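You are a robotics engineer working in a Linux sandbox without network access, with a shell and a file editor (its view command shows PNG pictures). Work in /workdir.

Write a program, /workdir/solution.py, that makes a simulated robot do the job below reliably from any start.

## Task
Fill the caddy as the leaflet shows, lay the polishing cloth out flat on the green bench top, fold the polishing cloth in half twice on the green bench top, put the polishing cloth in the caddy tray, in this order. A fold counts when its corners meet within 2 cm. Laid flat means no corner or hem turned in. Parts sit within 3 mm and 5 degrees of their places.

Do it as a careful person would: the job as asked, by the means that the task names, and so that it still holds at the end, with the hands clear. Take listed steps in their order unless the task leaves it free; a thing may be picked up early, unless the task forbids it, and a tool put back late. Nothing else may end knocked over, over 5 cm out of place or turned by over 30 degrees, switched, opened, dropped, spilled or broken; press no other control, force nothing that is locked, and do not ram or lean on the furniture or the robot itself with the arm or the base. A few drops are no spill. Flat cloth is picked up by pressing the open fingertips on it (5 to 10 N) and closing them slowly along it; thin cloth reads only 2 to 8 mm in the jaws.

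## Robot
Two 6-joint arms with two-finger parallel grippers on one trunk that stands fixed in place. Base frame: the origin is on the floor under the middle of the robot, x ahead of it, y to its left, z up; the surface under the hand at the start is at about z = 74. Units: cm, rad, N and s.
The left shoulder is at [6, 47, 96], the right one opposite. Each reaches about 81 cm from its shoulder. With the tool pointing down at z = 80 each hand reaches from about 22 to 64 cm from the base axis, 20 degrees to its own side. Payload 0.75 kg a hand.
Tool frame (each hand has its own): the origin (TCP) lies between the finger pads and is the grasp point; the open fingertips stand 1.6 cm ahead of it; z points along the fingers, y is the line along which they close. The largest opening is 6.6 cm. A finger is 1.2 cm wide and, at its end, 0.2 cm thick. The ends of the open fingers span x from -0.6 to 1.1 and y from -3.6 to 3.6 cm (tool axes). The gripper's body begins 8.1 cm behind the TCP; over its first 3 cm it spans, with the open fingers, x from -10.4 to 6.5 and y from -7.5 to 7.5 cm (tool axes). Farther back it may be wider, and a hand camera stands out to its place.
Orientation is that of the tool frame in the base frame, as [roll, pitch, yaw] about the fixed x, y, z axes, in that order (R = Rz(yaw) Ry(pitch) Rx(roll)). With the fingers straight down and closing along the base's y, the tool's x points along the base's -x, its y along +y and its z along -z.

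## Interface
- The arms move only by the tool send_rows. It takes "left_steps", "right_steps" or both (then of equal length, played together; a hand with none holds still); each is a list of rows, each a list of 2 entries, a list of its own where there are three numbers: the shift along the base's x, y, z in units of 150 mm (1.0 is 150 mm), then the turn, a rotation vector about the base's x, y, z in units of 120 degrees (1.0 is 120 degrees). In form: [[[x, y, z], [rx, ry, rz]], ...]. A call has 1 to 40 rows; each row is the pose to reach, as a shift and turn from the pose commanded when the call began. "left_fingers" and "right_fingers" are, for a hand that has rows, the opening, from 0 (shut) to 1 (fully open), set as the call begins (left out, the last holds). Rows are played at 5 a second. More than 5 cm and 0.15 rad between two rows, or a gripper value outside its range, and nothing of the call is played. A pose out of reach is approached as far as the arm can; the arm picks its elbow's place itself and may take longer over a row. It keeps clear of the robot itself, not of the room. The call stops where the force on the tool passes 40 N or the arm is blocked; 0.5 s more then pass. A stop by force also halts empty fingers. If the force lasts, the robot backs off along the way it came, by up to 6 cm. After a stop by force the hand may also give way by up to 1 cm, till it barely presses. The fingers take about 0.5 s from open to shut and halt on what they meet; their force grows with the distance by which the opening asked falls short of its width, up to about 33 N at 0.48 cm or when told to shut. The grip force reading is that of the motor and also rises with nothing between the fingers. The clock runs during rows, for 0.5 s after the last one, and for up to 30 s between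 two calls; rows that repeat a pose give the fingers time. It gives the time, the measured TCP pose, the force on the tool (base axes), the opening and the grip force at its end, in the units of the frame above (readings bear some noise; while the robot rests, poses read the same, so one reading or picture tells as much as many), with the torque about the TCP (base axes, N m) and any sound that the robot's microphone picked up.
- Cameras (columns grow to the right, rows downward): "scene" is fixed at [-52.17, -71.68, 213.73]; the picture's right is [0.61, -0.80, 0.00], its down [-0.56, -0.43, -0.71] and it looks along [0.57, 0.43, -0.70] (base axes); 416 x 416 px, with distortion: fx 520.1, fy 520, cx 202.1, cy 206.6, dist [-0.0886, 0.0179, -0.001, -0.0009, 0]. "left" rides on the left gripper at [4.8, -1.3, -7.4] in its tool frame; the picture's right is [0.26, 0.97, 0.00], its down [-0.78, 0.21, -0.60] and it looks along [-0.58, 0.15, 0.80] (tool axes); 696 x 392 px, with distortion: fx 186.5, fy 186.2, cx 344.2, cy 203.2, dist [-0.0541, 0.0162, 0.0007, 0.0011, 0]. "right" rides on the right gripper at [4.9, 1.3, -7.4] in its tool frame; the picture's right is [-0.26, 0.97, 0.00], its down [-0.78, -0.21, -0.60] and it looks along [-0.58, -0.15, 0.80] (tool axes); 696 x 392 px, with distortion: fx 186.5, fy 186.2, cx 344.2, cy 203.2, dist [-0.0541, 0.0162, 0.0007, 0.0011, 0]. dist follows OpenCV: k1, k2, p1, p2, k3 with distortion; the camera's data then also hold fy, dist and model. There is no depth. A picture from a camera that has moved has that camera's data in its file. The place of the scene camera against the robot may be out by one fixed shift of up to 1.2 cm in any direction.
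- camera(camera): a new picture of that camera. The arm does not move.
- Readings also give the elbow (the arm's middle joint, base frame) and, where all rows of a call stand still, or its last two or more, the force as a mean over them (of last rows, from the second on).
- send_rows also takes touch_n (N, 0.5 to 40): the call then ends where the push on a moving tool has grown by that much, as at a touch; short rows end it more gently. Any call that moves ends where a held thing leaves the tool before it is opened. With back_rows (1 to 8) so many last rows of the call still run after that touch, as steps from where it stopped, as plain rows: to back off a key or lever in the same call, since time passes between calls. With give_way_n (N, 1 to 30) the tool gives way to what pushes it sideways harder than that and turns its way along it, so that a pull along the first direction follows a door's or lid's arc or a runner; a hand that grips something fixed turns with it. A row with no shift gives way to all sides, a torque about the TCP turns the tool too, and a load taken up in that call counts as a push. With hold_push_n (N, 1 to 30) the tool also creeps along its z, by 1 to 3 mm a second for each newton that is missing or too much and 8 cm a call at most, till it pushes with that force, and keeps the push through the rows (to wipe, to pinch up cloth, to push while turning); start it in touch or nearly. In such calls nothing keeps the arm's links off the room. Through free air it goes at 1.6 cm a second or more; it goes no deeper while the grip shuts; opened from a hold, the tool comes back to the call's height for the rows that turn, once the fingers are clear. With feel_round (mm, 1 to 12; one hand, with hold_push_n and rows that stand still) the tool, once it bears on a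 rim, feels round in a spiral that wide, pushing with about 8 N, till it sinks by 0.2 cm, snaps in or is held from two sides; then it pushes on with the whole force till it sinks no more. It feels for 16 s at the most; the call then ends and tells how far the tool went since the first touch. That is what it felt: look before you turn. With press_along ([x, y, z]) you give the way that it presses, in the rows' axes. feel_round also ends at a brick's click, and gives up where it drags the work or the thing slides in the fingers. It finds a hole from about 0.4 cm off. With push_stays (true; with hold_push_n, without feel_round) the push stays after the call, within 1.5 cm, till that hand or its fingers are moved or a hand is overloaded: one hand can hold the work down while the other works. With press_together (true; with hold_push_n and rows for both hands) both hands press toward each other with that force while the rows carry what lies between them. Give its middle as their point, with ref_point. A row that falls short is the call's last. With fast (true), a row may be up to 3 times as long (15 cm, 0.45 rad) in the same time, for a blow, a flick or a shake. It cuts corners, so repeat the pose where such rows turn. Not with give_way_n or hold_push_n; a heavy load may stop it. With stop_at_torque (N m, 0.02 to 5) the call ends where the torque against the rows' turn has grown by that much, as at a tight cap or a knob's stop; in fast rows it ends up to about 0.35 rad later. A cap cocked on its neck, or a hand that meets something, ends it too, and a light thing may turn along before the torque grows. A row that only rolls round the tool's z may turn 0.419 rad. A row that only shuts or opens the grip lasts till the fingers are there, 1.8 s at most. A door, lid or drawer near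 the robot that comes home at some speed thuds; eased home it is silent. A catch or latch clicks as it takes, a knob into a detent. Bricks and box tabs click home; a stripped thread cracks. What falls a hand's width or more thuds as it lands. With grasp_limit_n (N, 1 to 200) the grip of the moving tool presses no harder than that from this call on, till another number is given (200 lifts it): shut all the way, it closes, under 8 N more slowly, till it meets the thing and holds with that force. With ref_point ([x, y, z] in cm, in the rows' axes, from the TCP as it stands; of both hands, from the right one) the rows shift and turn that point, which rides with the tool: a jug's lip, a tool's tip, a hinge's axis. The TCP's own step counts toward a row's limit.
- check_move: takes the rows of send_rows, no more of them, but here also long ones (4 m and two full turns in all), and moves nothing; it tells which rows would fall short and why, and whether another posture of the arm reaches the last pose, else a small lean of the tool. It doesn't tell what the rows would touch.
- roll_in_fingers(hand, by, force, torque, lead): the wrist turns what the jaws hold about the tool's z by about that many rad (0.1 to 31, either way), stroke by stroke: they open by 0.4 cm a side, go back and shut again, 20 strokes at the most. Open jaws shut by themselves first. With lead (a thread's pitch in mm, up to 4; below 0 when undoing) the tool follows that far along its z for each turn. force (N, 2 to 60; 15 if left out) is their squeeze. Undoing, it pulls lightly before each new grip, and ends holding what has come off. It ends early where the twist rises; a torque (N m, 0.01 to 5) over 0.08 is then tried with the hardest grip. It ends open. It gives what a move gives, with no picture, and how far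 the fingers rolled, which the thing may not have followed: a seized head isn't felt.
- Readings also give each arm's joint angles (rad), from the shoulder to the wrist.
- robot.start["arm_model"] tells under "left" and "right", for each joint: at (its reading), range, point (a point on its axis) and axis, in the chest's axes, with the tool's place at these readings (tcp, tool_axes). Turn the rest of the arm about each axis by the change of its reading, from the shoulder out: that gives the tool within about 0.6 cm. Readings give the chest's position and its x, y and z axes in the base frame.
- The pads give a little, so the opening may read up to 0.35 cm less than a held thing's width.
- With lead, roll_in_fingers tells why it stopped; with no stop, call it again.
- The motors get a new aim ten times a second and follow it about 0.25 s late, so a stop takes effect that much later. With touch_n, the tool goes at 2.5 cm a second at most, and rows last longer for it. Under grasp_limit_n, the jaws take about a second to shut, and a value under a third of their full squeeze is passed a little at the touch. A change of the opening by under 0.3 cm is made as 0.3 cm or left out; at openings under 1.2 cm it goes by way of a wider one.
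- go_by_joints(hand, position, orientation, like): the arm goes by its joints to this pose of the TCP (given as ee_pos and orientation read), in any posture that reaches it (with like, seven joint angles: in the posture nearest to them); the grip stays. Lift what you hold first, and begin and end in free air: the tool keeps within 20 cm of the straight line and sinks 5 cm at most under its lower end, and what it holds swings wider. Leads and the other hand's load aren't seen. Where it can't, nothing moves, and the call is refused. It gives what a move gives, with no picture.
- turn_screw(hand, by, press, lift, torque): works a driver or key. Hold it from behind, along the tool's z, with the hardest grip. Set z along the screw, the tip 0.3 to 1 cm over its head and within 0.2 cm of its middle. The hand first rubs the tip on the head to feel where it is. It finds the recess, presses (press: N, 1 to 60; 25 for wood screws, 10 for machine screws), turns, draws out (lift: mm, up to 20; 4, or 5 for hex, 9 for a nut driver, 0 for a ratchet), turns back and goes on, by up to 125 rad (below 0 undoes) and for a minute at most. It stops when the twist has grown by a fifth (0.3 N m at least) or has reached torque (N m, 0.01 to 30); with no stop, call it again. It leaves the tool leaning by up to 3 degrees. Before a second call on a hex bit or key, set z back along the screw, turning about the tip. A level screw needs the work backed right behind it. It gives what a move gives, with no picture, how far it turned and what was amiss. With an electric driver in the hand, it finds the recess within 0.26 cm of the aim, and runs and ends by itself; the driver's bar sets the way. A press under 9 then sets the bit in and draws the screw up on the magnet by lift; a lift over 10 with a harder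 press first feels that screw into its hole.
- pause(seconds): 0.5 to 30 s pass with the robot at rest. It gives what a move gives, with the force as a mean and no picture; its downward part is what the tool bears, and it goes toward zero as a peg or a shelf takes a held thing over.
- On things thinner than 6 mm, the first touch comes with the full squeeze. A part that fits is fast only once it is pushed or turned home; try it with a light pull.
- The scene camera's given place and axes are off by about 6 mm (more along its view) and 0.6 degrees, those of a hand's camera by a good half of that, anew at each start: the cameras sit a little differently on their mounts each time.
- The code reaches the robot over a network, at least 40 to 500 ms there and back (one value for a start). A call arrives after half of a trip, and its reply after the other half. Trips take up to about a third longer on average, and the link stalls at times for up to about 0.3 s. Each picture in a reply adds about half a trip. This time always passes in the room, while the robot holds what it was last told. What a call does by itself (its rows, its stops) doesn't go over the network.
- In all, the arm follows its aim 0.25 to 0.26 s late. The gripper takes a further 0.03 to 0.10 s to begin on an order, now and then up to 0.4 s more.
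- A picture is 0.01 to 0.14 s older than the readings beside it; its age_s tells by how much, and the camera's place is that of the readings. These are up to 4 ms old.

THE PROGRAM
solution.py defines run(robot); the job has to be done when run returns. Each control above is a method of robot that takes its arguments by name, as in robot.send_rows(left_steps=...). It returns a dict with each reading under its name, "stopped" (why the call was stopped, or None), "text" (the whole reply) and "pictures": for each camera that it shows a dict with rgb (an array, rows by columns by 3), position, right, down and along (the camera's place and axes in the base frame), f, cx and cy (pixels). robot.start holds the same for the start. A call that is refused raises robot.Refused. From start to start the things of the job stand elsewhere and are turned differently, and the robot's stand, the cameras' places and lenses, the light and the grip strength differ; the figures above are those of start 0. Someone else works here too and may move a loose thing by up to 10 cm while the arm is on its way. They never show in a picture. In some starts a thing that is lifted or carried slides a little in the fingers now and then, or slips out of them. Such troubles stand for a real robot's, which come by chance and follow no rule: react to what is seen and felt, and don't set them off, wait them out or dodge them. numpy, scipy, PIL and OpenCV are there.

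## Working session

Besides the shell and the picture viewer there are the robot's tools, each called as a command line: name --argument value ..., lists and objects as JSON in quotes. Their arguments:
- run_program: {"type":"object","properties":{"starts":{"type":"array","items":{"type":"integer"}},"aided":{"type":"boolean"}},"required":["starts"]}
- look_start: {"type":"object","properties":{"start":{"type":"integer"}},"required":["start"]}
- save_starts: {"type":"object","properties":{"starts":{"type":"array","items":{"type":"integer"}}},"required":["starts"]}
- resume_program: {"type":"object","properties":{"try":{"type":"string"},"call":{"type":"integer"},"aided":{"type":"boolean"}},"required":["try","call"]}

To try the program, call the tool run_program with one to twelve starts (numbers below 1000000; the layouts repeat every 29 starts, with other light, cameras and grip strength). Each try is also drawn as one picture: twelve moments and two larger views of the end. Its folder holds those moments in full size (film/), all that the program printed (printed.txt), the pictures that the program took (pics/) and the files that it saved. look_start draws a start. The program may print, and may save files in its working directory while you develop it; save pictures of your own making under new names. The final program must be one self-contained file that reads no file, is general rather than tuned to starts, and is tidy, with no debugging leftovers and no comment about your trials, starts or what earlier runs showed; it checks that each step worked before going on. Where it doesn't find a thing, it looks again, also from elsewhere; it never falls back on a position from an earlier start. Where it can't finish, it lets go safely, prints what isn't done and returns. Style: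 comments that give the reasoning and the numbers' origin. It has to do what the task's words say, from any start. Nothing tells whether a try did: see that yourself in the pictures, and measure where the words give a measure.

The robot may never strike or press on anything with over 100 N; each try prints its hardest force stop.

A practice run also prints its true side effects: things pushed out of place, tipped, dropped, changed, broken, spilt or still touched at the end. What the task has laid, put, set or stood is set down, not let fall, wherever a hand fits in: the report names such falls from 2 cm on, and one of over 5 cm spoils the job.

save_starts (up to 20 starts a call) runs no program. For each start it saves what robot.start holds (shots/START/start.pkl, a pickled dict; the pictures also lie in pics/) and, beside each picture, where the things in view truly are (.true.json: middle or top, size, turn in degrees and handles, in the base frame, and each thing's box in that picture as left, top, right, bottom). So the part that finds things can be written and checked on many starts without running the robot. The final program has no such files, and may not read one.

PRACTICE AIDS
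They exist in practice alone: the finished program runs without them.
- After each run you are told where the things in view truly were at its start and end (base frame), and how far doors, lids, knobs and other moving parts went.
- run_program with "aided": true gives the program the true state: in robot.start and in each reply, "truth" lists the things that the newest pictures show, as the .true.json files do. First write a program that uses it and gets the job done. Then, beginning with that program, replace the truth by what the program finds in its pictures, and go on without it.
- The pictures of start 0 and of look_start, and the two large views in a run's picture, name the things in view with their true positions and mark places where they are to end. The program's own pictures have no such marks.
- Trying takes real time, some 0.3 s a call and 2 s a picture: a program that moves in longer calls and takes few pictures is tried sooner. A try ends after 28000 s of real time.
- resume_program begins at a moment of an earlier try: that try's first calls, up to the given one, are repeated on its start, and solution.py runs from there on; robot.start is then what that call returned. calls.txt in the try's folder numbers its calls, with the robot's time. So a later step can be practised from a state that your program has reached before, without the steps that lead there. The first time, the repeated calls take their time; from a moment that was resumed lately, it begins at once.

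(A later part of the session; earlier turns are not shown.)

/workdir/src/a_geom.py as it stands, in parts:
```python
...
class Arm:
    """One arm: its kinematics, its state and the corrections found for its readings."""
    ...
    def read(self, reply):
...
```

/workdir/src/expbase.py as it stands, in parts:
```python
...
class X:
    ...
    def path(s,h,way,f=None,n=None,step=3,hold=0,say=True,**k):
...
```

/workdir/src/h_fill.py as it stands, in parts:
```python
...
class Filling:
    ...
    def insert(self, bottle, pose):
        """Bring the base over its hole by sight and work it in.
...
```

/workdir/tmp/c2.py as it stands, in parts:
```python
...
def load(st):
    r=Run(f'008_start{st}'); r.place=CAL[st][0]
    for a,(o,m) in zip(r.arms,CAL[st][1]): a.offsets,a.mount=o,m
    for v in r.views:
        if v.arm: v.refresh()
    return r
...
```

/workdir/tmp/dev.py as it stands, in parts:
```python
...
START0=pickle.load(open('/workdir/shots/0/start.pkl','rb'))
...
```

View /workdir/tmp/v.png

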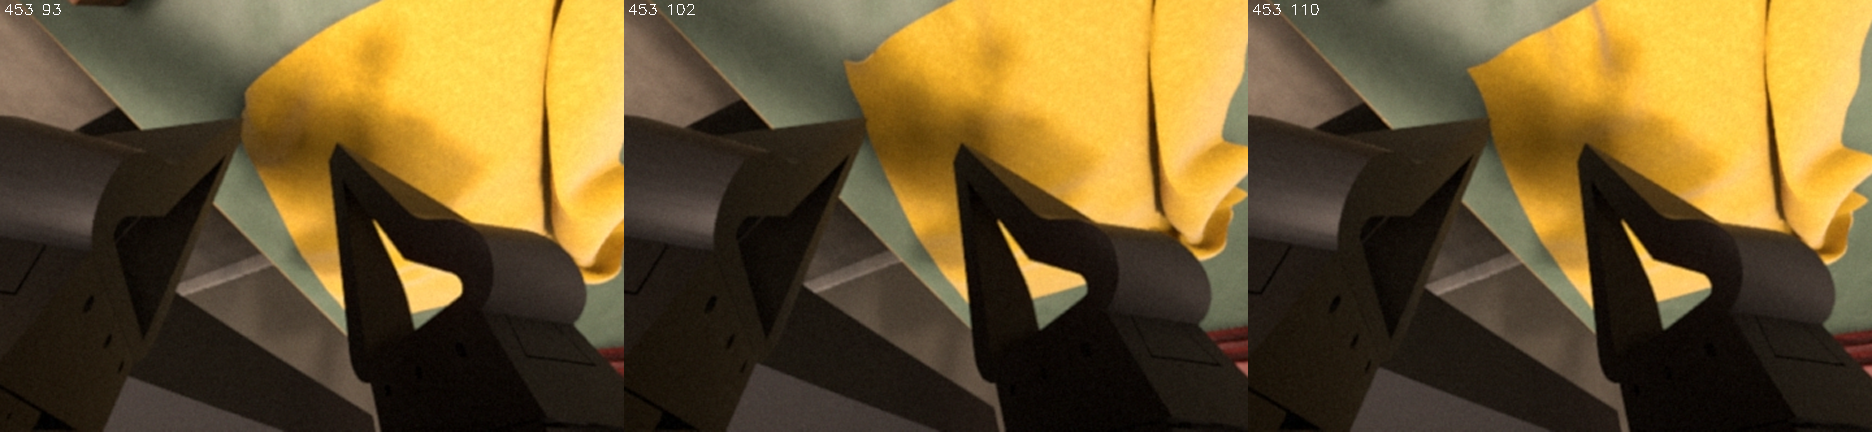

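```bash
cd /workdir; python3 - <<'E'
import pickle,numpy as np
L=pickle.load(open('runs/023_start453/log.pkl','rb'))
for e in L:
    if e['n'] in list(range(94,101))+list(range(103,109))+list(range(111,118)):
        a=e['args']; print(e['n'],e['time_s'],{k:(v if not k.endswith('steps') else (len(v),np.round(np.array(v[-1][0])*15,2).tolist())) for k,v in a.items()},e['left_ee_pos'],e['left_orientation'],e['left_force'],e['left_gripper_width'],e['left_grip_force'],e['stopped'])
print([e for e in L if e['n']==107][0]['text'][:900])
print([e for e in L if e['n']==106][0]['text'][:900])
E
cat src/a_geom.py | sed -n 95,361p
```

```text
94 259.5 {'left_steps': (6, [-0.1, -0.95, -3.81])} [33.31, -1.96, 76.88] [3.131, 0.03, 0.754] [-4.7, 9.8, 2.6] 3.95 0.1 None
95 260.9 {'left_steps': (2, [0.17, -0.73, 1.96])} [33.34, -2.31, 77.23] [3.123, 0.04, 0.749] [-0.1, 0.1, -4.1] 3.95 0.0 None
96 262.2 {'left_steps': (2, [-0.25, 0.66, -0.65])} [33.22, -2.16, 77.04] [3.128, 0.04, 0.751] [6.4, -10.5, -3.1] 3.95 0.1 None
97 264.2 {'left_steps': (5, [0.18, 0.3, -2.71])} [33.27, -2.16, 76.14] [3.126, 0.036, 0.754] [-3.1, 5.2, 7.8] 4.0 0.8 None
98 266.1 {'hold_push_n': 6, 'press_along': [0, 0, -1], 'left_steps': (5, [0.0, -0.0, 0.0]), 'left_fingers': 0.6060606060606061} [33.28, -2.16, 76.13] [3.124, 0.036, 0.754] [-3.6, 5.5, 9.2] 4.03 1.0 None
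99 272.7 {'hold_push_n': 6, 'press_along': [0, 0, -1], 'left_steps': (4, [-0.0, 0.0, -0.0]), 'left_fingers': 0.0} [33.34, -2.26, 76.11] [3.124, 0.037, 0.757] [-3.8, 5.6, 8.5] 0.2 1.7 None
100 275.4 {'left_steps': (5, [-0.01, 0.17, 2.64])} [33.13, -1.72, 76.66] [-3.14, 0.033, 0.758] [5.5, -11.7, -5.0] 0.0 20.1 None
103 280.1 {'left_steps': (6, [-0.07, 1.17, -6.97])} [33.39, -1.75, 77.21] [3.128, 0.037, 0.747] [0.8, -1.2, 2.3] 4.0 0.1 None
104 281.5 {'left_steps': (2, [0.27, -0.47, 0.25])} [33.63, -2.0, 77.03] [3.121, 0.033, 0.755] [2.4, -2.8, 0.1] 4.0 0.1 None
105 283.4 {'left_steps': (5, [-0.37, 0.3, -1.68])} [33.34, -1.85, 76.13] [3.131, 0.04, 0.759] [-1.1, 1.0, 8.4] 4.03 0.5 None
106 285.4 {'hold_push_n': 6, 'press_along': [0, 0, -1], 'left_steps': (5, [0.0, -0.0, 0.0]), 'left_fingers': 0.6060606060606061} [33.34, -1.85, 76.13] [3.131, 0.042, 0.759] [-1.7, 4.0, 8.0] 4.03 0.1 None
107 288.1 {'hold_push_n': 6, 'press_along': [0, 0, -1], 'left_steps': (4, [-0.0, 0.0, -0.0]), 'left_fingers': 0.0} [33.34, -1.88, 76.15] [3.131, 0.044, 0.759] [-3.8, 5.2, 8.2] 0.0 19.8 None
108 290.1 {'left_steps': (5, [0.31, -0.41, 3.0])} [33.28, -1.57, 76.57] [-3.134, 0.033, 0.756] [1.6, -3.1, -5.0] 0.0 19.5 None
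111 294.9 {'left_steps': (6, [-0.61, 0.59, -6.81])} [33.38, -1.8, 77.19] [3.119, 0.038, 0.754] [0.4, -0.5, 2.5] 4.0 0.0 None
112 296.2 {'left_steps': (2, [0.45, -0.24, 0.24])} [33.39, -1.94, 77.1] [3.128, 0.04, 0.754] [-6.6, 10.3, 1.1] 4.0 0.1 None
113 298.2 {'left_steps': (5, [0.27, -0.02, -1.4])} [33.77, -2.26, 76.19] [3.114, 0.035, 0.751] [0.5, -1.3, 5.2] 4.03 0.1 None
114 300.1 {'hold_push_n': 6, 'press_along': [0, 0, -1], 'left_steps': (5, [0.0, -0.0, 0.0]), 'left_fingers': 0.6060606060606061} [33.78, -2.27, 76.17] [3.114, 0.035, 0.751] [-0.8, 0.8, 8.6] 4.05 1.5 None
115 302.9 {'hold_push_n': 6, 'press_along': [0, 0, -1], 'left_steps': (4, [-0.0, 0.0, -0.0]), 'left_fingers': 0.0} [33.79, -2.28, 76.15] [3.112, 0.035, 0.751] [-4.3, 6.7, 8.8] 0.0 19.7 None
116 304.8 {'left_steps': (5, [-0.26, 0.43, 2.58])} [33.25, -1.3, 76.34] [-3.123, 0.031, 0.754] [3.7, -6.5, -4.4] 0.0 19.6 None
117 306.6 {'left_steps': (3, [0, 0, 0]), 'left_fingers': 0.6060606060606061} [33.26, -1.29, 76.5] [-3.124, 0.033, 0.756] [6.5, -11.6, -5.1] 4.0 0.1 None
time_s: 288.1
left_ee_pos: [33.34, -1.88, 76.15]
left_orientation: [3.131, 0.044, 0.759]
left_force: [-3.8, 5.2, 8.2]
left_mean force: [-2.81, 4.23, 8.24]
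left_wrist_torque: [0.21, 0.03, -0.04]
left_gripper_width: 0.0
left_grip_force: 19.8
left_joint angles: [1.045, 0.969, 0.0, 1.014, 0.044, 1.14, -1.354]
left_elbow: [20.11, 22.71, 108.1]
right_ee_pos: [21.78, -35.54, 116.27]
right_orientation: [3.124, 0.079, -2.51]
right_force: [0.2, 0.9, 0.9]
right_mean force: [0.49, 0.58, 0.64]
right_wrist_torque: [-0.01, 0.06, 0.01]
right_gripper_width: 0.0
right_grip_force: 19.2
right_joint angles: [0.607, -0.524, 0.0, 1.712, 0.021, 1.878, -0.017]
right_elbow: [-2.09, -52.61, 124.99]
left joints allow a turn about the tool's z of: [1.571, -4.363]
chest position: [-0.02, -0.01, 95.99]
chest axes: [[1.0, 0.0, 0.0001], [0.0, 1.0, 0.0], [-0.0001, 0.0, 1.0]]
time_s: 285.4
left_ee_pos: [33.34, -1.85, 76.13]
left_orientation: [3.131, 0.042, 0.759]
left_force: [-1.7, 4.0, 8.0]
left_mean force: [-2.12, 3.67, 9.38]
left_wrist_torque: [-0.02, -0.07, -0.03]
left_gripper_width: 4.03
left_grip_force: 0.1
left_joint angles: [1.047, 0.969, 0.0, 1.014, 0.04, 1.14, -1.353]
left_elbow: [20.11, 22.71, 108.1]
right_ee_pos: [21.78, -35.54, 116.25]
right_orientation: [3.124, 0.079, -2.51]
right_force: [1.3, 0.3, 0.4]
right_mean force: [0.84, 0.6, 0.71]
right_wrist_torque: [-0.01, 0.03, 0.0]
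right_gripper_width: 0.0
right_grip_force: 18.9
right_joint angles: [0.607, -0.524, 0.0, 1.712, 0.021, 1.878, -0.017]
right_elbow: [-2.09, -52.61, 124.99]
left joints allow a turn about the tool's z of: [1.571, -4.363]
chest position: [-0.02, 0.0, 95.99]
chest axes: [[1.0, 0.0, 0.0001], [0.0, 1.0, -0.0001], [-0.0001, 0.0001, 1.0]]

def blend(a, b, t):
    """The pose (position, rotation) a share t of the way from a to b."""
    return a[0] + (b[0] - a[0]) * t, rot_of(vector_of(b[1] @ a[1].T) * t) @ a[1]


def given_pose(picture):
    """A camera's position and axes (right, down, along) as its picture gives them."""
    axes = np.array([picture["right"], picture["down"], picture["along"]], float).T
    return np.array(picture["position"], float), Rotation.from_matrix(axes).as_matrix()


def eased(count):
    """Shares of a way for count rows: slow at both ends, so the soft joints don't overshoot."""
    speed = np.minimum(1.0, np.minimum(np.arange(1, count + 1) / 2, np.arange(count, 0, -1) / 3))
    return np.cumsum(speed) / speed.sum()


# ---------------------------------------------------------------- arms

# Link lengths as robot.start["arm_model"] gives them.
UPPER_ARM = np.array([5.955, 0.0, 30.0])
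FOREARM, WRIST_TO_TCP = 30.0, 20.0
LINK_TO_TOOL = np.array([[0.0, 0.0, 1.0], [0.0, 1.0, 0.0], [-1.0, 0.0, 0.0]])
TIP = 1.6                             # the fingertips stand this far ahead of the TCP
MAX_OPENING = 6.6
# Half the width of each joint's friction band: how far the command must lead before it moves.
FRICTION = np.radians([0.11, 0.9, 0.43, 0.15, 0.15, 0.12])


class Arm:
    """One arm: its kinematics, its state and the corrections found for its readings."""

    def __init__(self, name, start):
        self.name = name
        self.side = 1.0 if name == "left" else -1.0
        model = start["arm_model"][name]
        self.shoulder = np.array(start["chest position"]) + model["point"][1]
        self.limits = np.delete(np.array(model["range"]), 2, axis=0)    # the third is a dummy
        self.offsets = np.zeros(6)    # true joint angles less the read ones
        self.mount = np.zeros(6)      # shift and turn of the camera on its mount (tool axes)
        self.friction = FRICTION.copy()
        self.lead = np.zeros(6)       # the side of its friction band on which each joint rests
        self.read(start)
        self.command = self.forward(self.q)
        self.goal = self.pose
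        (p, rot), (eye, axes) = self.pose, given_pose(start["pictures"][name])
        self.eye = (rot.T @ (eye - p), rot.T @ axes)      # the camera's given place on the tool

    def links(self, q):
        """Elbow, wrist, TCP and the tool's rotation at the joint angles q."""
        turn = -self.side
        rot = rot_z(turn * q[0]) @ rot_y(q[1])
        elbow = self.shoulder + rot @ UPPER_ARM
        rot = rot @ rot_y(q[2] - np.pi / 2)
        wrist = elbow + rot[:, 0] * FOREARM
        rot = rot @ rot_x(turn * q[3]) @ rot_y(q[4]) @ rot_x(turn * q[5])
        return elbow, wrist, wrist + rot[:, 0] * WRIST_TO_TCP, rot @ LINK_TO_TOOL

    def forward(self, q):
        return self.links(q)[2:]

    def camera(self, q):
        """The true pose of the hand's camera at the joint readings q."""
        p, rot = self.forward(q + self.offsets)
        return p + rot @ (self.eye[0] + self.mount[:3]), rot @ rot_of(self.mount[3:]) @ self.eye[1]

    def inverse(self, pose, like=None):
        """Joint angles for a pose, elbow up and the wrist nearest to like; None out of reach."""
        turn = -self.side
        w = pose[0] - pose[1][:, 2] * WRIST_TO_TCP - self.shoulder
        out, upper = np.hypot(w[0], w[1]), norm(UPPER_ARM)
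        cosine = (upper ** 2 + w @ w - FOREARM ** 2) / (2 * upper * norm(w))
        if abs(cosine) > 1:
            return None
        rise = np.arctan2(w[2], out) + np.arccos(cosine)
        fore = np.arctan2(w[2] - upper * np.sin(rise), out - upper * np.cos(rise))
        q1 = np.pi / 2 - np.arctan2(UPPER_ARM[0], UPPER_ARM[2]) - rise
        m = (rot_z(heading(w)) @ rot_y(-fore)).T @ pose[1] @ LINK_TO_TOOL.T
        q = np.array([turn * heading(w), q1, np.pi / 2 - fore - q1,
                      turn * np.arctan2(m[1, 0], -m[2, 0]), np.arccos(np.clip(m[0, 0], -1, 1)),
                      turn * np.arctan2(m[0, 1], m[0, 2])])
        flipped = np.r_[q[:3], wrap(q[3] + np.pi), -q[4], wrap(q[5] + np.pi)]
        if like is None:              # the forearm rolled as little as possible
            return q if abs(q[3]) <= np.pi / 2 else flipped
        return min((q, flipped), key=lambda c: np.abs(c - like).sum())

    def within_limits(self, q):
        """Whether joint angles keep 1 cm from the stretched arm, and a margin to the limits."""
        return q[2] > 0.55 and np.all(q > self.limits[:, 0] + 0.1) and np.all(q < self.limits[:, 1] - 0.1)

    def reaches(self, pose, like=None):
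        q = self.inverse(pose, like)
        return q is not None and self.within_limits(q)

    def read(self, reply):
        value = lambda key: reply[self.name + "_" + key]
        self.q = np.delete(np.array(value("joint angles")), 2)
        # The pose is read more finely than the angles are, so the angles are refined from it.
        fine = self.inverse((np.array(value("ee_pos")),
                             Rotation.from_euler("xyz", value("orientation")).as_matrix()), self.q)
        if fine is not None and np.abs(fine - self.q).max() < 0.006:
            self.q = fine
        self.width = value("gripper_width")
        self.grip = value("grip_force")
        self.force = np.array(value("force"))

    @property
    def angles(self):
        return self.q + self.offsets

    @property
    def pose(self):
        """Where the tool truly is, as far as the calibration knows."""
        return self.forward(self.angles)

    def bearing(self, point):
        return heading(point - self.shoulder)

    def line(self, *poses, speed=15.0):
        """Joint angles, one set a row, for straight moves through the poses at speed cm/s."""
        poses = [self.goal, *poses]
        spans = [max(norm(b[0] - a[0]) / (speed / 5), norm(vector_of(b[1] @ a[1].T)) / 0.11, 1e-6)
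                 for a, b in zip(poses, poses[1:])]
        ends = np.r_[0, np.cumsum(spans)]
        path = []
        for t in eased(int(np.ceil(ends[-1] + 1.5)) if ends[-1] > 0.3 else 1) * ends[-1]:
            i = min(np.searchsorted(ends, t, "right"), len(spans)) - 1
            path.append(blend(poses[i], poses[i + 1], (t - ends[i]) / spans[i]))
        return self.follow(path)

    def follow(self, poses):
        path, q = [], self.angles
        for pose in poses:
            q = self.inverse(pose, q)
            if q is None:
                raise Trouble(f"the {self.name} hand can't reach {np.round(pose[0])}")
            path.append(q)
        return path

    def swing(self, *poses, speed=18.0):
        """Like line, but straight in the joints: safe through the wrist's singular posture."""
        qs = [self.angles] + [self.inverse(pose) for pose in poses]
        if any(q is None for q in qs):
            raise Trouble(f"the {self.name} hand can't reach {np.round(poses[-1][0])}")
        dense = np.vstack([np.linspace(a, b, 20)[:-1] for a, b in zip(qs, qs[1:])] + [qs[-1]])
        way = [self.forward(q) for q in dense]
        ends = np.r_[0, np.cumsum([max(norm(b[0] - a[0]) / (speed / 5), np.abs(dq).max() / 0.2,
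                                       norm(vector_of(b[1] @ a[1].T)) / 0.11, 1e-6)
                                   for a, b, dq in zip(way, way[1:], np.diff(dense, axis=0))])]
        shares = eased(int(np.ceil(ends[-1] + 1.5))) * ends[-1]
        return list(np.array([np.interp(shares, ends, column) for column in dense.T]).T)

    def commands(self, path):
        """The poses to command for a path: each joint is led by its friction band."""
        out, before = [], self.angles
        for q in path:
            moving = np.abs(q - before) > 4e-4
            self.lead = np.where(moving, np.sign(q - before), self.lead)
            before = np.where(moving, q, before)
            out.append(self.forward(q - self.offsets + self.friction * self.lead))
        return out

    def resync(self):
        """Take the command to be what it must be if the arm rests freely where it is read."""
        self.command = self.forward(self.q + self.friction * self.lead)


class Rig:
    """The robot's calls, in true poses."""

    def __init__(self, robot):
        self.robot = robot
        self.left, self.right = Arm("left", robot.start), Arm("right", robot.start)
        self.arms = (self.left, self.right)

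    def update(self, reply):
        for arm in self.arms:
            arm.read(reply)

    def play(self, paths, opening=None, hold=0, free=True, **options):
        """Play {arm: path} together and return why the robot stopped, or None.

        opening is {arm: cm}; hold repeats the last row; free=False says that the hand may
        lean on something, so that where it rests tells nothing about its command.
        """
        count = max(len(path) for path in paths.values())
        plans = {}
        for arm, path in paths.items():
            path = np.array([arm.angles, *path])
            shares = np.linspace(0, len(path) - 1, count + 1)[1:]
            rows = np.array([np.interp(shares, np.arange(len(path)), c) for c in path.T]).T
            plans[arm] = [arm.command] + arm.commands(rows)
            arm.goal = arm.forward(rows[-1])
        # A row may be 5 cm and 0.15 rad long at most; longer ones are cut for both hands alike.
        cuts = [max(int(max(norm(p[i + 1][0] - p[i][0]) / 4.9,
                            norm(vector_of(p[i + 1][1] @ p[i][1].T)) / 0.147)) + 1
                    for p in plans.values()) for i in range(count)]
        for arm, p in plans.items():
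            plans[arm] = [blend(p[i], p[i + 1], (k + 1) / n)
                          for i, n in enumerate(cuts) for k in range(n)] + p[-1:] * hold
        for arm, cm in (opening or {}).items():
            options[arm.name + "_fingers"] = float(np.clip(cm / MAX_OPENING, 0, 1))
        stopped = None
        for first in range(0, sum(cuts) + hold, 40):
            for arm, plan in plans.items():
                chunk, (p0, rot0) = plan[first:first + 40], arm.command
                options[arm.name + "_steps"] = [
                    [((p - p0) / 15).tolist(), (vector_of(rot @ rot0.T) / np.radians(120)).tolist()]
                    for p, rot in chunk]
                arm.command = chunk[-1]
            reply = self.robot.send_rows(**options)
            self.update(reply)
            stopped = reply["stopped"] or ("out of reach" if "out of reach" in reply["text"] else None)
            if stopped:
                break
        for arm in plans:
            if free or stopped:
                arm.resync()
            if stopped:
                arm.goal = arm.pose
        return stopped

    def look(self, arm=None):
        """A new picture from an arm's camera, or from the scene camera."""
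        name = arm.name if arm else "scene"
        return View(self.robot.camera(camera=name)["pictures"][name], arm)

    def move(self, arm, *poses, speed=15.0, opening=None, **options):
        return self.play({arm: arm.line(*poses, speed=speed)},
                         None if opening is None else {arm: opening}, **options)

    def swing(self, arm, *poses, speed=18.0, opening=None, **options):
        return self.play({arm: arm.swing(*poses, speed=speed)},
                         None if opening is None else {arm: opening}, **options)

    def jaws(self, arm, opening, rows=3, **options):
        """Open or shut the jaws with the command left as it is."""
        reply = self.robot.send_rows(**{
            arm.name + "_steps": [[[0, 0, 0], [0, 0, 0]]] * rows,
            arm.name + "_fingers": float(np.clip(opening / MAX_OPENING, 0, 1))}, **options)
        self.update(reply)

    def settle(self, arm, pose, tolerance=0.1, tries=4):
        """Correct the last millimetres, in free air, till the tool is at the pose."""
        for _ in range(tries):
            now = arm.pose
            if norm(now[0] - pose[0]) + 8 * norm(vector_of(now[1] @ pose[1].T)) < tolerance:
                break
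            before, aim, lead = arm.angles, arm.follow([pose])[0], arm.lead
            aim = np.where(np.abs(aim - before) > 0.001, aim, before)
            if self.play({arm: [aim]}, hold=1):
                break
            # A joint that turned round and went too far has less friction than was thought.
            over = (arm.angles - aim) * arm.lead * (arm.lead == -lead)
            arm.friction = np.clip(arm.friction - 0.3 * over, 0.2 * FRICTION, 1.4 * FRICTION)
            arm.resync()
        arm.goal = pose

    def shut(self, arm):
        """Shut the jaws and wait till they have come to rest."""
        self.jaws(arm, 0)
        for _ in range(8):
            before = arm.width
            self.jaws(arm, 0, rows=2)
            if before - arm.width < 0.03 and arm.grip > 6:
                break
```

```bash
cd /workdir; grep -h -A3 "hover" runs/016_start42[0-1]/log.txt | cut -c1-150 | head -24; grep -h -A3 "hover" runs/017_start43[2-3]/log.txt | cut -c1-150 | head -20; ls runs
```

```text
  hover right 23 [0.4, -0.2] 0.9599999785423279 yaw [-191.0, 0.0, 0.0] c3 [-0.4, -0.2]
  pressed [[[0.21, 0.25, 0.45], 8.7]]
  shut [[[0.33, 0.42, 0.44], 0.23, 13.0]]
  up [0.23] 78.0
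--
  hover left 39 [0.8, -0.2] 0.9200000166893005 yaw [-35.0, 4.0, -23.0] c2 [-8.0, 4.7]
  pressed [[[0.18, -0.22, 0.02], 9.6]]
  shut [[[0.36, -0.32, -0.01], 0.34, 5.0]]
  up [0.13] 132.0
  hover right 53 [1.4, -1.2] 0.9200000166893005 yaw [-20.0, 36.0, 23.0] c3 [-0.8, 6.6]
  pressed [[[0.09, -0.03, 0.39], 9.4]]
  shut [[[0.34, -0.13, 0.42], 0.19, 30.1]]
  up [0.19] 148.4
--
  hover right 68 [0.0, -0.2] 0.9700000286102295 yaw [-49.0, 0.0, 0.0] c2 [-0.4, -0.1]
  pressed [[[0.01, 0.04, 0.39], 8.8]]
  shut [[[-0.01, 0.03, 0.4], 0.23, 11.8]]
  up [0.23] 188.5
--
  hover left 86 [0.4, 0.0] 0.8199999928474426 yaw [-113.0, 0.0, 23.0] c1 [-11.0, 2.7]
  pressed [[[0.1, -0.1, 0.12], 9.7]]
  shut [[[-0.1, -0.23, 0.12], 1.09, 27.3]]
  up [1.05] 236.4
  hover right 94 [-0.4, 0.4] 0.9200000166893005 yaw [-46.0, 0.0, 0.0] c2 [-0.3, -0.4]
  hover right 23 [0.0, 0.0] 0.8299999833106995 yaw [-4.0, 0.0, 0.0] c1 [3.8, -1.8]
  pressed [[[0.24, 0.17, 0.33], 8.5]]
  shut [[[0.3, 0.41, 0.23], 0.61, 32.1]]
  up [0.57] 71.9
--
  hover right 25 [1.0, -0.4] 0.7699999809265137 yaw [8.0, 0.0, 0.0] c2 [-6.1, -8.8]
  pressed [[[0.23, -0.01, -0.03], 10.7]]
  shut [[[0.37, 0.61, 0.02], 0.3, 32.9]]
  up [0.23] 70.8
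--
  hover right 70 [-0.2, 0.2] 0.949999988079071 yaw [-69.0, 0.0, -0.0] c3 [0.1, -0.2]
  pressed [[[-0.08, 0.03, -0.05], 12.6]]
  shut [[[-0.09, 0.08, -0.03], 0.47, 6.8]]
  up [0.23] 185.0
003_start0
004_start0
004_start1
004_start10
004_start4
005_start2
005_start4
005_start6
006_start3
006_start4
006_start6
006_start7
007_start4
008_start58
008_start61
008_start62
008_start65
008_start66
008_start67
008_start68
008_start72
008_start74
008_start76
008_start79
008_start81
009_start58
009_start59
009_start62
009_start64
010_start58
010_start59
010_start62
010_start64
011_start103
011_start105
011_start108
011_start110
011_start114
011_start90
011_start91
011_start95
012_start116
012_start147
012_start177
012_start208
012_start238
012_start268
012_start298
012_start330
012_start361
014_start377
014_start378
014_start381
014_start387
014_start389
014_start393
015_start408
015_start409
015_start410
015_start411
015_start412
015_start413
015_start414
015_start415
016_start420
016_start421
016_start422
016_start423
016_start424
016_start425
016_start426
016_start427
016_start428
016_start429
016_start430
016_start431
017_start432
017_start433
017_start434
017_start435
017_start436
017_start437
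017_start438
017_start439
017_start440
017_start441
017_start442
017_start443
018_start431
019_start437
020_start437
021_start437
022_start437
023_start444
023_start445
023_start446
023_start447
023_start448
023_start449
023_start450
023_start451
023_start452
023_start453
023_start454
023_start455
```

```bash
cd /workdir; python3 - <<'E'
import glob,re,ast
rows=[]
for f in sorted(glob.glob('runs/01[67]_*/log.txt')+glob.glob('runs/023_*/log.txt')):
    L=open(f).read().split('\n')
    for i,l in enumerate(L):
        m=re.match(r'  hover (\w+) (\d+) (\[.*?\]) ([\d.]+) yaw (\[.*?\]) c(\d) (\[.*?\])',l)
        if m and L[i+1].startswith('  pressed') and i+3<len(L):
            p=ast.literal_eval(L[i+1][10:])[0]; s=ast.literal_eval(L[i+2][7:])[0]
            u=re.match(r'  up (\[.*?\])',L[i+3])
            if not u: continue
            u=ast.literal_eval(u.group(1))[0]
            rows.append((f[5:17],m.group(1),int(m.group(2)),ast.literal_eval(m.group(5)),m.group(6),ast.literal_eval(m.group(7)),p[0][2],p[1],s[1],u))
import numpy as np
for arm in('left','right'):
    R=[r for r in rows if r[1]==arm]; print(arm,len(R),'miss',sum(r[-1]<.03 for r in R),'z',np.round(np.percentile([r[6] for r in R],[10,25,50,75,90]),2))
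for r in rows:
    if r[-1]<.03: print(r)
print()
for r in rows:
    if r[-1]>=.03 and np.hypot(*r[5])<1.5: print(r)
E
```

```text
left 15 miss 4 z [-0.15  0.02  0.2   0.29  0.31]
right 70 miss 8 z [-0.08  0.    0.22  0.33  0.45]
('016_start422', 'right', 39, [25.0, 24.0, 23.0], '0', [3.5, 2.8], -0.09, 8.6, 0.61, 0.0)
('016_start425', 'right', 69, [-106.0, 0.0, 0.0], '2', [-0.8, -0.5], 0.3, 9.8, 0.12, 0.0)
('016_start427', 'left', 66, [-118.0, 0.0, 23.0], '0', [-2.8, 0.1], -0.14, 13.2, 0.0, 0.0)
('016_start430', 'right', 23, [-230.0, 0.0, 0.0], '3', [-0.4, -0.7], -0.06, 10.5, 0.0, 0.0)
('016_start430', 'right', 31, [-230.0, 0.0, 0.0], '3', [-0.4, -0.7], -0.09, 9.9, 0.0, 0.0)
('016_start430', 'right', 78, [106.0, 0.0, -23.0], '0', [-0.1, -0.2], -0.07, 12.8, 0.07, 0.0)
('016_start431', 'right', 23, [13.0, 0.0, 23.0], '3', [0.1, -0.2], 0.23, 9.4, 0.0, 0.0)
('017_start437', 'right', 70, [73.0, 0.0, -23.0], '2', [-0.4, -0.1], 0.09, 8.1, 0.0, 0.0)
('023_start453', 'right', 66, [53.0, 0.0, -23.0], '2', [-0.3, -0.2], 0.07, 9.9, 0.0, 0.0)
('023_start453', 'left', 93, [-135.0, 0.0, 0.0], '0', [-1.7, 0.3], 0.27, 9.2, 0.2, 0.0)
('023_start453', 'left', 102, [-135.0, 0.0, 0.0], '0', [0.1, -1.5], 0.27, 8.0, 0.0, 0.0)
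('023_start453', 'left', 110, [-135.0, 0.0, 0.0], '0', [0.2, -1.5], 0.31, 8.6, 0.0, 0.0)

('016_start420', 'right', 23, [-191.0, 0.0, 0.0], '3', [-0.4, -0.2], 0.45, 8.7, 0.23, 0.23)
('016_start420', 'right', 68, [-49.0, 0.0, 0.0], '2', [-0.4, -0.1], 0.39, 8.8, 0.23, 0.23)
('016_start420', 'right', 94, [-46.0, 0.0, 0.0], '2', [-0.3, -0.4], 0.34, 6.1, 0.25, 0.23)
('016_start421', 'left', 39, [-86.0, 12.0, 23.0], '2', [-0.3, -0.7], 0.2, 11.4, 0.19, 0.19)
('016_start421', 'right', 64, [87.0, 0.0, 0.0], '1', [-0.2, -0.4], 0.2, 10.4, 0.26, 0.26)
('016_start423', 'right', 23, [-38.0, 0.0, 0.0], '1', [-0.5, -0.5], 0.56, 7.7, 0.68, 0.27)
('016_start423', 'right', 57, [48.0, 20.0, 0.0], '0', [0.6, -0.2], 0.65, 8.7, 0.23, 0.19)
('016_start424', 'left', 40, [-60.0, 28.0, 46.0], '0', [-0.3, -1.0], 0.3, 9.7, 0.27, 0.26)
('016_start424', 'right', 64, [-267.0, 0.0, 0.0], '3', [-0.1, -0.1], 0.12, 10.8, 0.27, 0.27)
('016_start425', 'right', 84, [-106.0, 0.0, 0.0], '2', [-1.2, -0.4], 0.23, 9.8, 0.28, 0.25)
('016_start426', 'right', 59, [-97.0, 0.0, 0.0], '0', [-0.1, -0.5], 0.47, 11.6, 0.34, 0.34)
('016_start427', 'right', 23, [-217.0, 0.0, 0.0], '3', [-0.2, 0.2], 0.28, 11.7, 0.28, 0.25)
('016_start427', 'left', 39, [-27.0, 40.0, 23.0], '0', [0.1, 0.2], -0.29, 11.4, 0.24, 0.24)
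('016_start428', 'right', 44, [42.0, 0.0, -23.0], '0', [-0.9, -0.7], 0.33, 9.0, 0.19, 0.19)
('016_start428', 'right', 68, [32.0, 16.0, 0.0], '0', [-0.2, -0.4], 0.09, 8.0, 0.34, 0.32)
('016_start429', 'right', 40, [37.0, 0.0, -23.0], '1', [-0.3, 0.1], 0.23, 10.5, 0.26, 0.26)
('016_start429', 'right', 60, [25.0, 20.0, 0.0], '1', [-0.3, -0.5], 0.18, 9.4, 0.3, 0.26)
('016_start430', 'right', 38, [-230.0, 4.0, 0.0], '3', [-0.9, -0.2], -0.06, 9.5, 0.28, 0.23)
('016_start430', 'right', 90, [106.0, 0.0, -23.0], '0', [-0.0, -0.3], -0.08, 9.1, 0.25, 0.25)
('016_start430', 'right', 118, [-31.0, 0.0, 0.0], '0', [-0.2, -0.2], -0.02, 12.6, 0.46, 0.23)
('016_start431', 'right', 33, [13.0, 0.0, 23.0], '3', [-0.0, -0.1], 0.19, 10.1, 0.3, 0.25)
('016_start431', 'left', 57, [-108.0, 0.0, 23.0], '1', [-0.1, -0.1], 0.13, 11.6, 0.39, 0.23)
('016_start431', 'right', 85, [-50.0, 0.0, 0.0], '0', [0.1, -0.3], 0.14, 13.4, 0.46, 0.21)
('017_start433', 'right', 70, [-69.0, 0.0, -0.0], '3', [0.1, -0.2], -0.05, 12.6, 0.47, 0.23)
('017_start434', 'right', 126, [-53.0, 0.0, 0.0], '3', [-0.3, -0.1], 0.29, 8.3, 0.28, 0.28)
('017_start437', 'right', 80, [73.0, 0.0, -23.0], '2', [-0.6, -0.1], 0.03, 9.9, 0.26, 0.26)
('017_start442', 'right', 69, [-60.0, 0.0, 0.0], '3', [-0.8, -0.1], 0.32, 8.9, 0.21, 0.21)
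('017_start443', 'right', 70, [-64.0, 0.0, -0.0], '3', [-0.5, -0.3], -0.0, 14.5, 0.32, 0.31)
('023_start453', 'right', 74, [53.0, 0.0, -23.0], '2', [-0.4, 0.2], 0.08, 9.5, 0.23, 0.23)
('023_start453', 'right', 185, [69.0, 0.0, 0.0], '3', [-0.3, -0.1], 0.01, 9.0, 0.25, 0.25)
('023_start455', 'right', 65, [50.0, 0.0, -23.0], '2', [-0.3, 0.1], 0.28, 7.7, 0.23, 0.23)
('023_start455', 'right', 126, [67.0, 0.0, 0.0], '2', [-0.3, 0.2], 0.34, 6.9, 0.69, 0.62)
('023_start455', 'right', 188, [53.0, 0.0, -23.0], '0', [-0.2, 0.0], 0.39, 8.3, 0.28, 0.25)
```

```bash
cd /workdir; cat tmp/dev.py | head -50; cat tmp/k1.py
```

```text
import sys,pickle,json,glob,os,time
import numpy as np, cv2
from PIL import Image
np.set_printoptions(suppress=True,precision=2,linewidth=220)
for _f in sorted(glob.glob('/workdir/src/[a-z]_*.py')): exec(compile(open(_f).read(),_f,'exec'))
D=np.radians
def say(*a): print(*a)
def loadpic(f):
    d=json.load(open(f[:-4]+'.json')); d['rgb']=np.array(Image.open(f).convert('RGB')); return d
def show(ims,cols,f='/workdir/tmp/v.png'):
    ims=[np.clip(i,0,255).astype(np.uint8) for i in ims]
    H=max(i.shape[0] for i in ims); W=max(i.shape[1] for i in ims); rows=(len(ims)+cols-1)//cols
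    G=np.zeros((rows*H,cols*W,3),np.uint8)
    for k,i in enumerate(ims):
        if i.ndim==2: i=np.dstack([i]*3)
        G[k//cols*H:k//cols*H+i.shape[0],k%cols*W:k%cols*W+i.shape[1]]=i
    Image.fromarray(G).save(f)
START0=pickle.load(open('/workdir/shots/0/start.pkl','rb'))
class Run:
    """a logged run: arms, and views with the joint angles taken from the picture's own pose"""
    def __init__(s,d,from_pic=True):
        d=d if '/' in d else '/workdir/runs/'+d
        s.log=pickle.load(open(d+'/log.pkl','rb')); s.arms=[Arm(n,START0) for n in('left','right')]
        for a in s.arms: a.eye=(np.array([4.865,-1.295*a.side,-7.39]),a.eye[1])
        s.views=[]; F={c:[f for f in sorted(glob.glob(d+f'/pics/*_{c}.png')) if not os.path.basename(f).startswith('000_')] for c in('left','right','scene')}; last=None; s.truth={}
        s.first={c:loadpic(d+f'/pics/000_{c}.png') for c in F if os.path.exists(d+f'/pics/000_{c}.png')}
        for e in s.log:
            for t in e.get('truth') or []: s.truth[t['name']]=t
            if e['call']!='camera':
                if 'left_ee_pos' in e: last=e
                continue
            c=e['args']['camera']
            if not F[c]: continue
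            f=F[c].pop(0); pic=loadpic(f); a={'left':s.arms[0],'right':s.arms[1]}.get(c)
            if a and last:
                a.read(last)
                if from_pic:
                    p,R=given_pose(pic); R=R@a.eye[1].T; a.q=a.inverse((p-R@a.eye[0],R),a.q)
            v=View(pic,a); v.name=c; v.file=f; v.n=e['n']; v.truth=dict(s.truth); s.views.append(v)
    def T(s,k): return next(t for n,t in s.truth.items() if k in n and 'goal' not in n)
import sys; sys.path.insert(0,'tmp')
from dev import *
def loadrun(d):
    r=Run(d,from_pic=False); cal=pickle.load(open(f'/workdir/runs/{d}/cal.pkl','rb'))
    for a,(o,m) in zip(r.arms,cal[0]): a.offsets,a.mount=o,m
    for c,a in zip(('left','right'),r.arms):
        pass
    S=Scene(r.arms,cal[1]); S.board,S.leaflet,S.front=cal[2:]
    for v in r.views:
        if v.arm: v.refresh()
    return r,S
if __name__=='__main__':
    r,S=loadrun('011_start95'); V=[v for v in r.views if v.name=='left'][:10]
    b=S.bottles[4]
    for v in V:
        u=v.project(np.array([[37.1,47,75.8],[37.1,50,75.8]]))
        if sample(v.free,u).min()>.5: print(v.n,u.round().tolist(),sample(v.hue,u),sample(v.sat,u),sample(v.val,u),sample(v.rgb,u)[0],sample(b.maps(v),u)[:,0])
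    print(b.search(V,np.arange(20,80,.9),S.caddy[1]+np.arange(-16,45,.9)),b.at(4.75),b.axis,b.shows_in(V))
    b.base,b.axis=np.array([37.1,44,75.4]),np.array([0,1.,0]); print(b.refine(V),b.at(4.75),b.shows_in(V),[b.shows_in([v]) for v in V])
```

```bash
cd /workdir; cat > tmp/s1.py <<'E'
import sys; sys.path.insert(0,'/workdir/tmp')
from dev import *
rows=[]
for d in sorted(glob.glob('/workdir/runs/01[467]_*')+glob.glob('/workdir/runs/023_*')):
    if not os.path.exists(d+'/cal.pkl') or not os.path.exists(d+'/log.pkl'): continue
    L=pickle.load(open(d+'/log.pkl','rb')); cal=pickle.load(open(d+'/cal.pkl','rb'))
    arms=[Arm(n,START0) for n in('left','right')]
    for a,(o,m) in zip(arms,cal[0]): a.offsets,a.mount=o,m
    for i,e in enumerate(L[:-2]):
        k=e['args']
        for a in arms:
            if k.get('hold_push_n') and k.get(a.name+'_fingers')==0 and L[i-1][a.name+'_gripper_width']>3:
                a.read(L[i-1]); p,R=a.pose; w=a.width
                t=next((t for x in L[i-1::-1] for t in x.get('truth') or [] if 'polishing' in t['name']),None)
                inward=np.array(t['centre'])-p; inward[2]=0
                sg=np.sign(R[:,1]@inward)
                dip=np.degrees(np.arcsin(R[2,1]*sg))   # >0: inner higher
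                up=next(x for x in L[i+1:] if x['call']=='send_rows' and not x['args'].get('hold_push_n'))[a.name+'_gripper_width']
                tip=p+R[:,2]*1.6
                rows.append((d[-12:],a.name,e['n'],round(dip,1),round(np.degrees(np.arccos(-R[2,2]))),round(tip[2]-74,2),round(w,1),round(e['time_s']-L[i-1]['time_s'],1),e[a.name+'_gripper_width'],up,t['lies_open']))
for r in rows:
    if r[9]<.03: print(*r)
ok=np.array([r[3] for r in rows if r[9]>=.03]); bad=np.array([r[3] for r in rows if r[9]<.03])
print(len(ok),len(bad)); b=[-9,-2,-1.5,-1,-.5,0,.5,1,1.5,2,9]; print(b); print(np.histogram(ok,b)[0]); print(np.histogram(bad,b)[0])
E
python3 tmp/s1.py
```

```text
014_start377 left 98 1.5 1 0.55 4.2 2.0 0.0 0.0 0.46
014_start377 left 107 1.1 1 -0.0 4.2 2.8 0.0 0.0 0.46
014_start381 right 105 -0.6 10 0.78 4.1 1.8 0.0 0.0 0.7
014_start389 left 151 0.9 26 1.39 4.2 2.0 0.0 0.0 0.82
016_start422 right 43 -0.0 24 0.56 4.0 6.5 0.61 0.0 0.34
016_start425 right 75 1.2 2 0.49 4.0 6.5 0.12 0.0 0.36
016_start427 left 70 0.5 1 0.07 3.8 6.4 0.0 0.0 0.73
016_start430 right 27 -0.8 1 0.14 3.8 2.0 0.0 0.0 0.24
016_start430 right 34 -0.7 1 0.1 3.8 2.5 0.0 0.0 0.26
016_start430 right 81 0.0 0 0.13 3.8 6.5 0.07 0.0 0.7
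016_start431 right 29 -0.8 2 0.45 4.0 1.7 0.0 0.0 0.24
017_start433 left 127 -1.0 23 1.11 4.5 6.5 0.0 0.0 0.5
017_start437 right 76 0.8 2 0.3 4.0 2.6 0.0 0.0 0.54
023_start453 right 71 -0.1 0 0.27 4.0 2.7 0.0 0.0 0.49
023_start453 left 99 0.3 0 0.47 4.0 6.6 0.2 0.0 0.7
023_start453 left 107 -0.2 0 0.47 4.0 2.7 0.0 0.0 0.69
023_start453 left 115 0.8 1 0.51 4.0 2.8 0.0 0.0 0.69
164 17
[-9, -2, -1.5, -1, -0.5, 0, 0.5, 1, 1.5, 2, 9]
[ 0  0  2  4 54 87 14  2  1  0]
[0 0 0 5 2 3 4 2 1 0]
```

```bash
cd /workdir; cat src/l_fold.py; cat tmp/e16.py; cat tmp/mock4.py
```

```text
# ---------------------------------------------------------------- folding the cloth

class Folding(Spreading):
    """Folds the spread cloth twice and lays it in the tray; no corner is touched or creased."""

    def sighted(self, pinch, outline, ends):
        """The pinch, moved to where the hand's own camera shows its side of the cloth to be."""
        if not np.isfinite(self.rate(pinch)):
            raise Trouble(f"the {pinch.arm.name} hand can't reach the cloth's middle")
        view = self.hover(pinch, 8)
        shifts, fits = zip(*(outline.shift_in(view, end, 13.0) for end in ends))
        if min(fits) < 0.5:
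            raise Trouble("the cloth is not where it was")
        line = unit(ends[1] - ends[0])
        aside = outline.shift_in(view, pinch.tip, 6.0)[0] @ pinch.inward
        say("  sighted", pinch.arm.name, self.rig.robot.n, shifts[0][:2], shifts[1][:2], aside, fits, pinch.spot, np.degrees(pinch.tilt))
        return pinch.moved(pinch.tip + line * (np.mean(shifts, axis=0) @ line) + pinch.inward * aside)

    def fold_once(self, outline):
        """Pinch the cloth up by the middles of its side hems, and lay it down turned, as a strip along x.

        Its halves hang side by side and are drawn out on each other.
        """
        corners, opening = outline.quadrangle()[0], 4.5
        middles = [far + unit(near - far) * SIDE / 2 for near, far in (corners[[0, 3]], corners[[1, 2]])]
        line, pinches = unit(middles[1] - middles[0]), []
        for i, arm in enumerate(self.rig.arms):
            inward = line * arm.side
            pinch = Pinch(arm, middles[i], inward, middles[i] + inward * 1.4, heading(line), opening)
            pinches.append(self.sighted(pinch, outline, corners[[i, 3 - i]]))
        if not self.pinch_up(*pinches):
            raise Trouble("the cloth's sides couldn't be pinched up")
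        length, span = (SIDE - opening) / 2, norm(pinches[1].spot - pinches[0].spot)
        if STRIP[0] == "x":
            way, yaws, ends = toward(90), (0, 0), [np.array([28.5 + along, min(self.edge + 1, 0.5) - length - 0.5, BENCH_Z]) for along in (0, span)]
            self.near = self.spot(43, 9, 0)
        else:
            way, yaws, ends = AHEAD, (0, 0), [self.spot(29.2, 2.5 + across, 0) for across in (0, span)]
            self.near = self.spot(35, 18, 0)
        self.lay([glide(end, way, length, 3) + [end + 0.9 * UP] for end in ends], yaws)
        self.release({arm: -3 * way for arm in self.rig.arms})

    def scoop_side(self, arm, outline, side, dip):
        """Scoop up the middle of the cloth's near side; return that pinch and the way to the far side."""
        corners = np.roll(outline.quadrangle()[0], -side, 0)
        near, far = corners[:2].mean(0), corners[2:].mean(0)
        square = np.cross(UP, unit(corners[1] - corners[0]))
        spot = near + square * (np.cos(dip) * SCOOP / 2 - 0.7)
        pinch = self.best_of(arm, near, square, [(spot, square, 0)], SCOOP, dip)
        return self.take(pinch, outline, 11.0), far - near

    def fold_again(self, outline):
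        """The right hand leads the strip's near end over onto its far end."""
        arm = self.right
        pinch, strip = self.scoop_side(arm, outline, int(STRIP[0] == "y"), 0.17)
        way, radius = unit(strip), norm(strip) / 2 - BITE - 0.15
        # A flat arc leaves the lower half where it lies. The hand leans only about the edge that
        # it holds, so that this edge stays level.
        lean = -0.05 if STRIP[0] == "y" else 0.3
        poses = []
        for share in np.linspace(0, 1, 10)[1:]:
            spot = pinch.hold + way * radius * (1 - np.cos(np.pi * share)) + UP * (0.9 + 0.8 * radius * np.sin(np.pi * share))
            poses.append(pinch.reaching(spot, pinch.dip + (lean - pinch.dip) * share))
        self.rig.move(arm, *poses, speed=9, hold=1)
        say("  over", arm.pose[0] - poses[-1][0], arm.width, true_cloth(self))
        if not self.holds(arm):
            raise Trouble("the cloth has slipped out")
        opened, brushed, away = (pinch.reaching(spot + way * along + UP * up, lean)
                                 for along, up in ((1, 0.3), (1 + BRUSH[0], 0.6), (BRUSH[0], 6)))
        self.rig.move(arm, opened, opening=2.4, speed=6, hold=2)
        say("  open", true_cloth(self))
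        self.rig.move(arm, brushed, away, speed=7)
        self.near = pinch.tip + 0.75 * strip

    def put_in_tray(self, outline):
        """The left hand takes the folded cloth by its last fold and draws it out in the tray."""
        arm = self.left
        self.work.park(self.right)
        pinch, depth = self.scoop_side(arm, outline, *((3, 0.25) if STRIP[0] == "y" else (0, 0.4)))
        turn = wrap(self.scene.caddy[2] - heading(pinch.across), np.pi / 2)
        way, length = rot_z(turn) @ pinch.across, norm(depth) - BITE
        end = in_caddy(self.scene.caddy, (TRAY_X, 0, CADDY_FLOOR)) - way * (norm(depth) / 2 - BITE)
        spots = glide(end, way, length, 2) + [end + UP * 0.9]
        high = UP * (length + CADDY_TOP + 2)
        self.rig.move(arm, pinch.reaching(pinch.hold - pinch.across + 0.4 * high, pinch.dip), pinch.reaching(pinch.hold - pinch.across + high, pinch.dip),
                      pinch.leaning(at_height(spots[0], BENCH_Z) + high, 0.2, turn), speed=9, hold=5)
        say("  over tray", arm.width, true_cloth(self)); self.rig.look()  # say(
        if not self.holds(arm):
            raise Trouble("the cloth has slipped out")
        self.rig.move(arm, *[pinch.leaning(spot, 0.2, turn) for spot in spots], speed=7, hold=1)
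        say("  placed", true_cloth(self))  # say(
        self.rig.jaws(arm, 2.0)
        self.rig.move(arm, pinch.leaning(spots[-1] - way * 0.8 + UP * 1.5, 0.2, turn), pinch.leaning(spots[-1] - way * 2 + UP * 9, 0.2, turn), speed=7)
BRUSH, STRIP = [0.0], ["x"]  # say(
def seat(w):
    for b in w.scene.bottles: b.base,b.axis,b.seated=w.scene.hole(b),UP,True
def main(robot):
    w=quick(robot); seat(w); F=Folding(w); k=START%12
    HOLDS[0]=['diag','scoop','hem'][k%3]; SLIDE[0]=[0,.8][k//6]; STRIP[0]='xy'[k//3%2]; BRUSH[0]=[0,2][k//6]; LIMIT[0]=370; say('VARIANT',HOLDS,STRIP,SLIDE,BRUSH)
    O=F.spread(); C,gap=O.quadrangle()
    if O.area<.9*SIDE**2 or gap>3: return
    F.fold_once(O); O=F.look('fold1'); F.fold_again(O)
    O=F.look('fold2')
    if O.area>.36*SIDE**2: return
    F.put_in_tray(O)
    F.view_of(F.left,[40,w.scene.caddy[1],74],26); say('END',robot.n,robot.t,true_cloth(F))
from mock import *
import mock, dev
class M2(Mock):
    hang=None
    def send_rows(s,**k):
        before=dict(s.w); r=Mock.send_rows(s,**k)
        for n,a in s.arms.items():
            if k.get(n+'_fingers')==0 and s.hang and norm((a.pose[0]-HANG)[:2])<9: s.w[n]=.17
            if k.get(n+'_fingers')==0 and before[n] in(.06,.17): s.w[n]=before[n]
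        return s.reply()
    def camera(s,camera):
        if camera=='scene' or not s.hang or abs(s.arms[camera].pose[1][2,2])>.1: return Mock.camera(s,camera)
        pic=dict(START0['pictures'][camera]); a=s.arms[camera]; a.width=s.w[camera]; v=View(pic,a); im=np.zeros((392,696,3),np.uint8); im[:]=(130,150,125)
        L=s.hang[0]; P=HANG+np.array([[0,0,0],[1,1,-L],[6,2,13-L],[-5,-4,13-L],[0,3,13-L],[1,-2,13-L]]); u=v.project(np.linspace(P[:,None],P[None],8).reshape(-1,3),spread=30); u=u[u[:,0]>-9e3]
        cv2.fillConvexPoly(im,cv2.convexHull(u.astype(np.int32)),(135,100,10)); pic['rgb']=im
        return dict(pictures={camera:pic})
mock.Mock=M2; Mock=M2.__mro__[1]
QUIET[0]='-v' not in sys.argv
ALL='-f' not in sys.argv
def stage(n): print('--',n,round(m.t))
for cy in map(int,[a for a in sys.argv[1:] if a[0]!='-']):
    print('=====',cy); m,w,F=setup(cy); e=F.edge
    def tri(*a): m.poly=poly((29,e-1),(29,e-41),(52,e-21))
    hooked(m,F,'lay_triangle',tri)
    def nxt(*a):
        if len(m.hang)>1: m.hang=m.hang[1:]
    hooked(m,F,'pass_on',nxt)
    for hang in([20,41],[20,30,41])[:2*ALL]:
        m.hang=hang; m.poly=poly((47,cy-42),(40,cy-49),(38,cy-58),(50,cy-63),(56,cy-53),(53,cy-48))
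        stage('open_out'); t=time.time(); O=F.look('x'); F.open_out(O); print('cpu',time.time()-t)
    m.hang=None
    for v in('diag','scoop','hem','turn')[:4*ALL]:
      for P in (poly((29,e-1),(29,e-32.5),(55,e-30),(55,e-3)),poly((33,e-5),(28,e-36),(55,e-37),(55,e-8))):
        stage(v); dev.HOLDS[0]=v; m.poly=P; O=F.look('a'); (F.turn_round if v=='turn' else F.lay_flat)(O,F.near_corners(O))
    for v in'xy':
        dev.STRIP[0]=v; stage('fold1'+v); m.poly=rect(27.5,59,e,e-31.5); O=F.look('f'); F.fold_once(O); y=min(e+1,.5) if v=='x' else e-1.1
        for b in(0,2):
            dev.BRUSH[0]=b; stage('fold2'); m.poly=rect(27.1,58.6,y-.5,y-16.2) if v=='x' else rect(27.2,43,y,y-31.5); O=F.look('1'); F.fold_again(O)
        stage('tray'); m.poly=rect(42.8,58.6,y-.5,y-16.2) if v=='x' else rect(27.2,43,y,y-15.7); O=F.look('2'); F.put_in_tray(O); stage('end')
```

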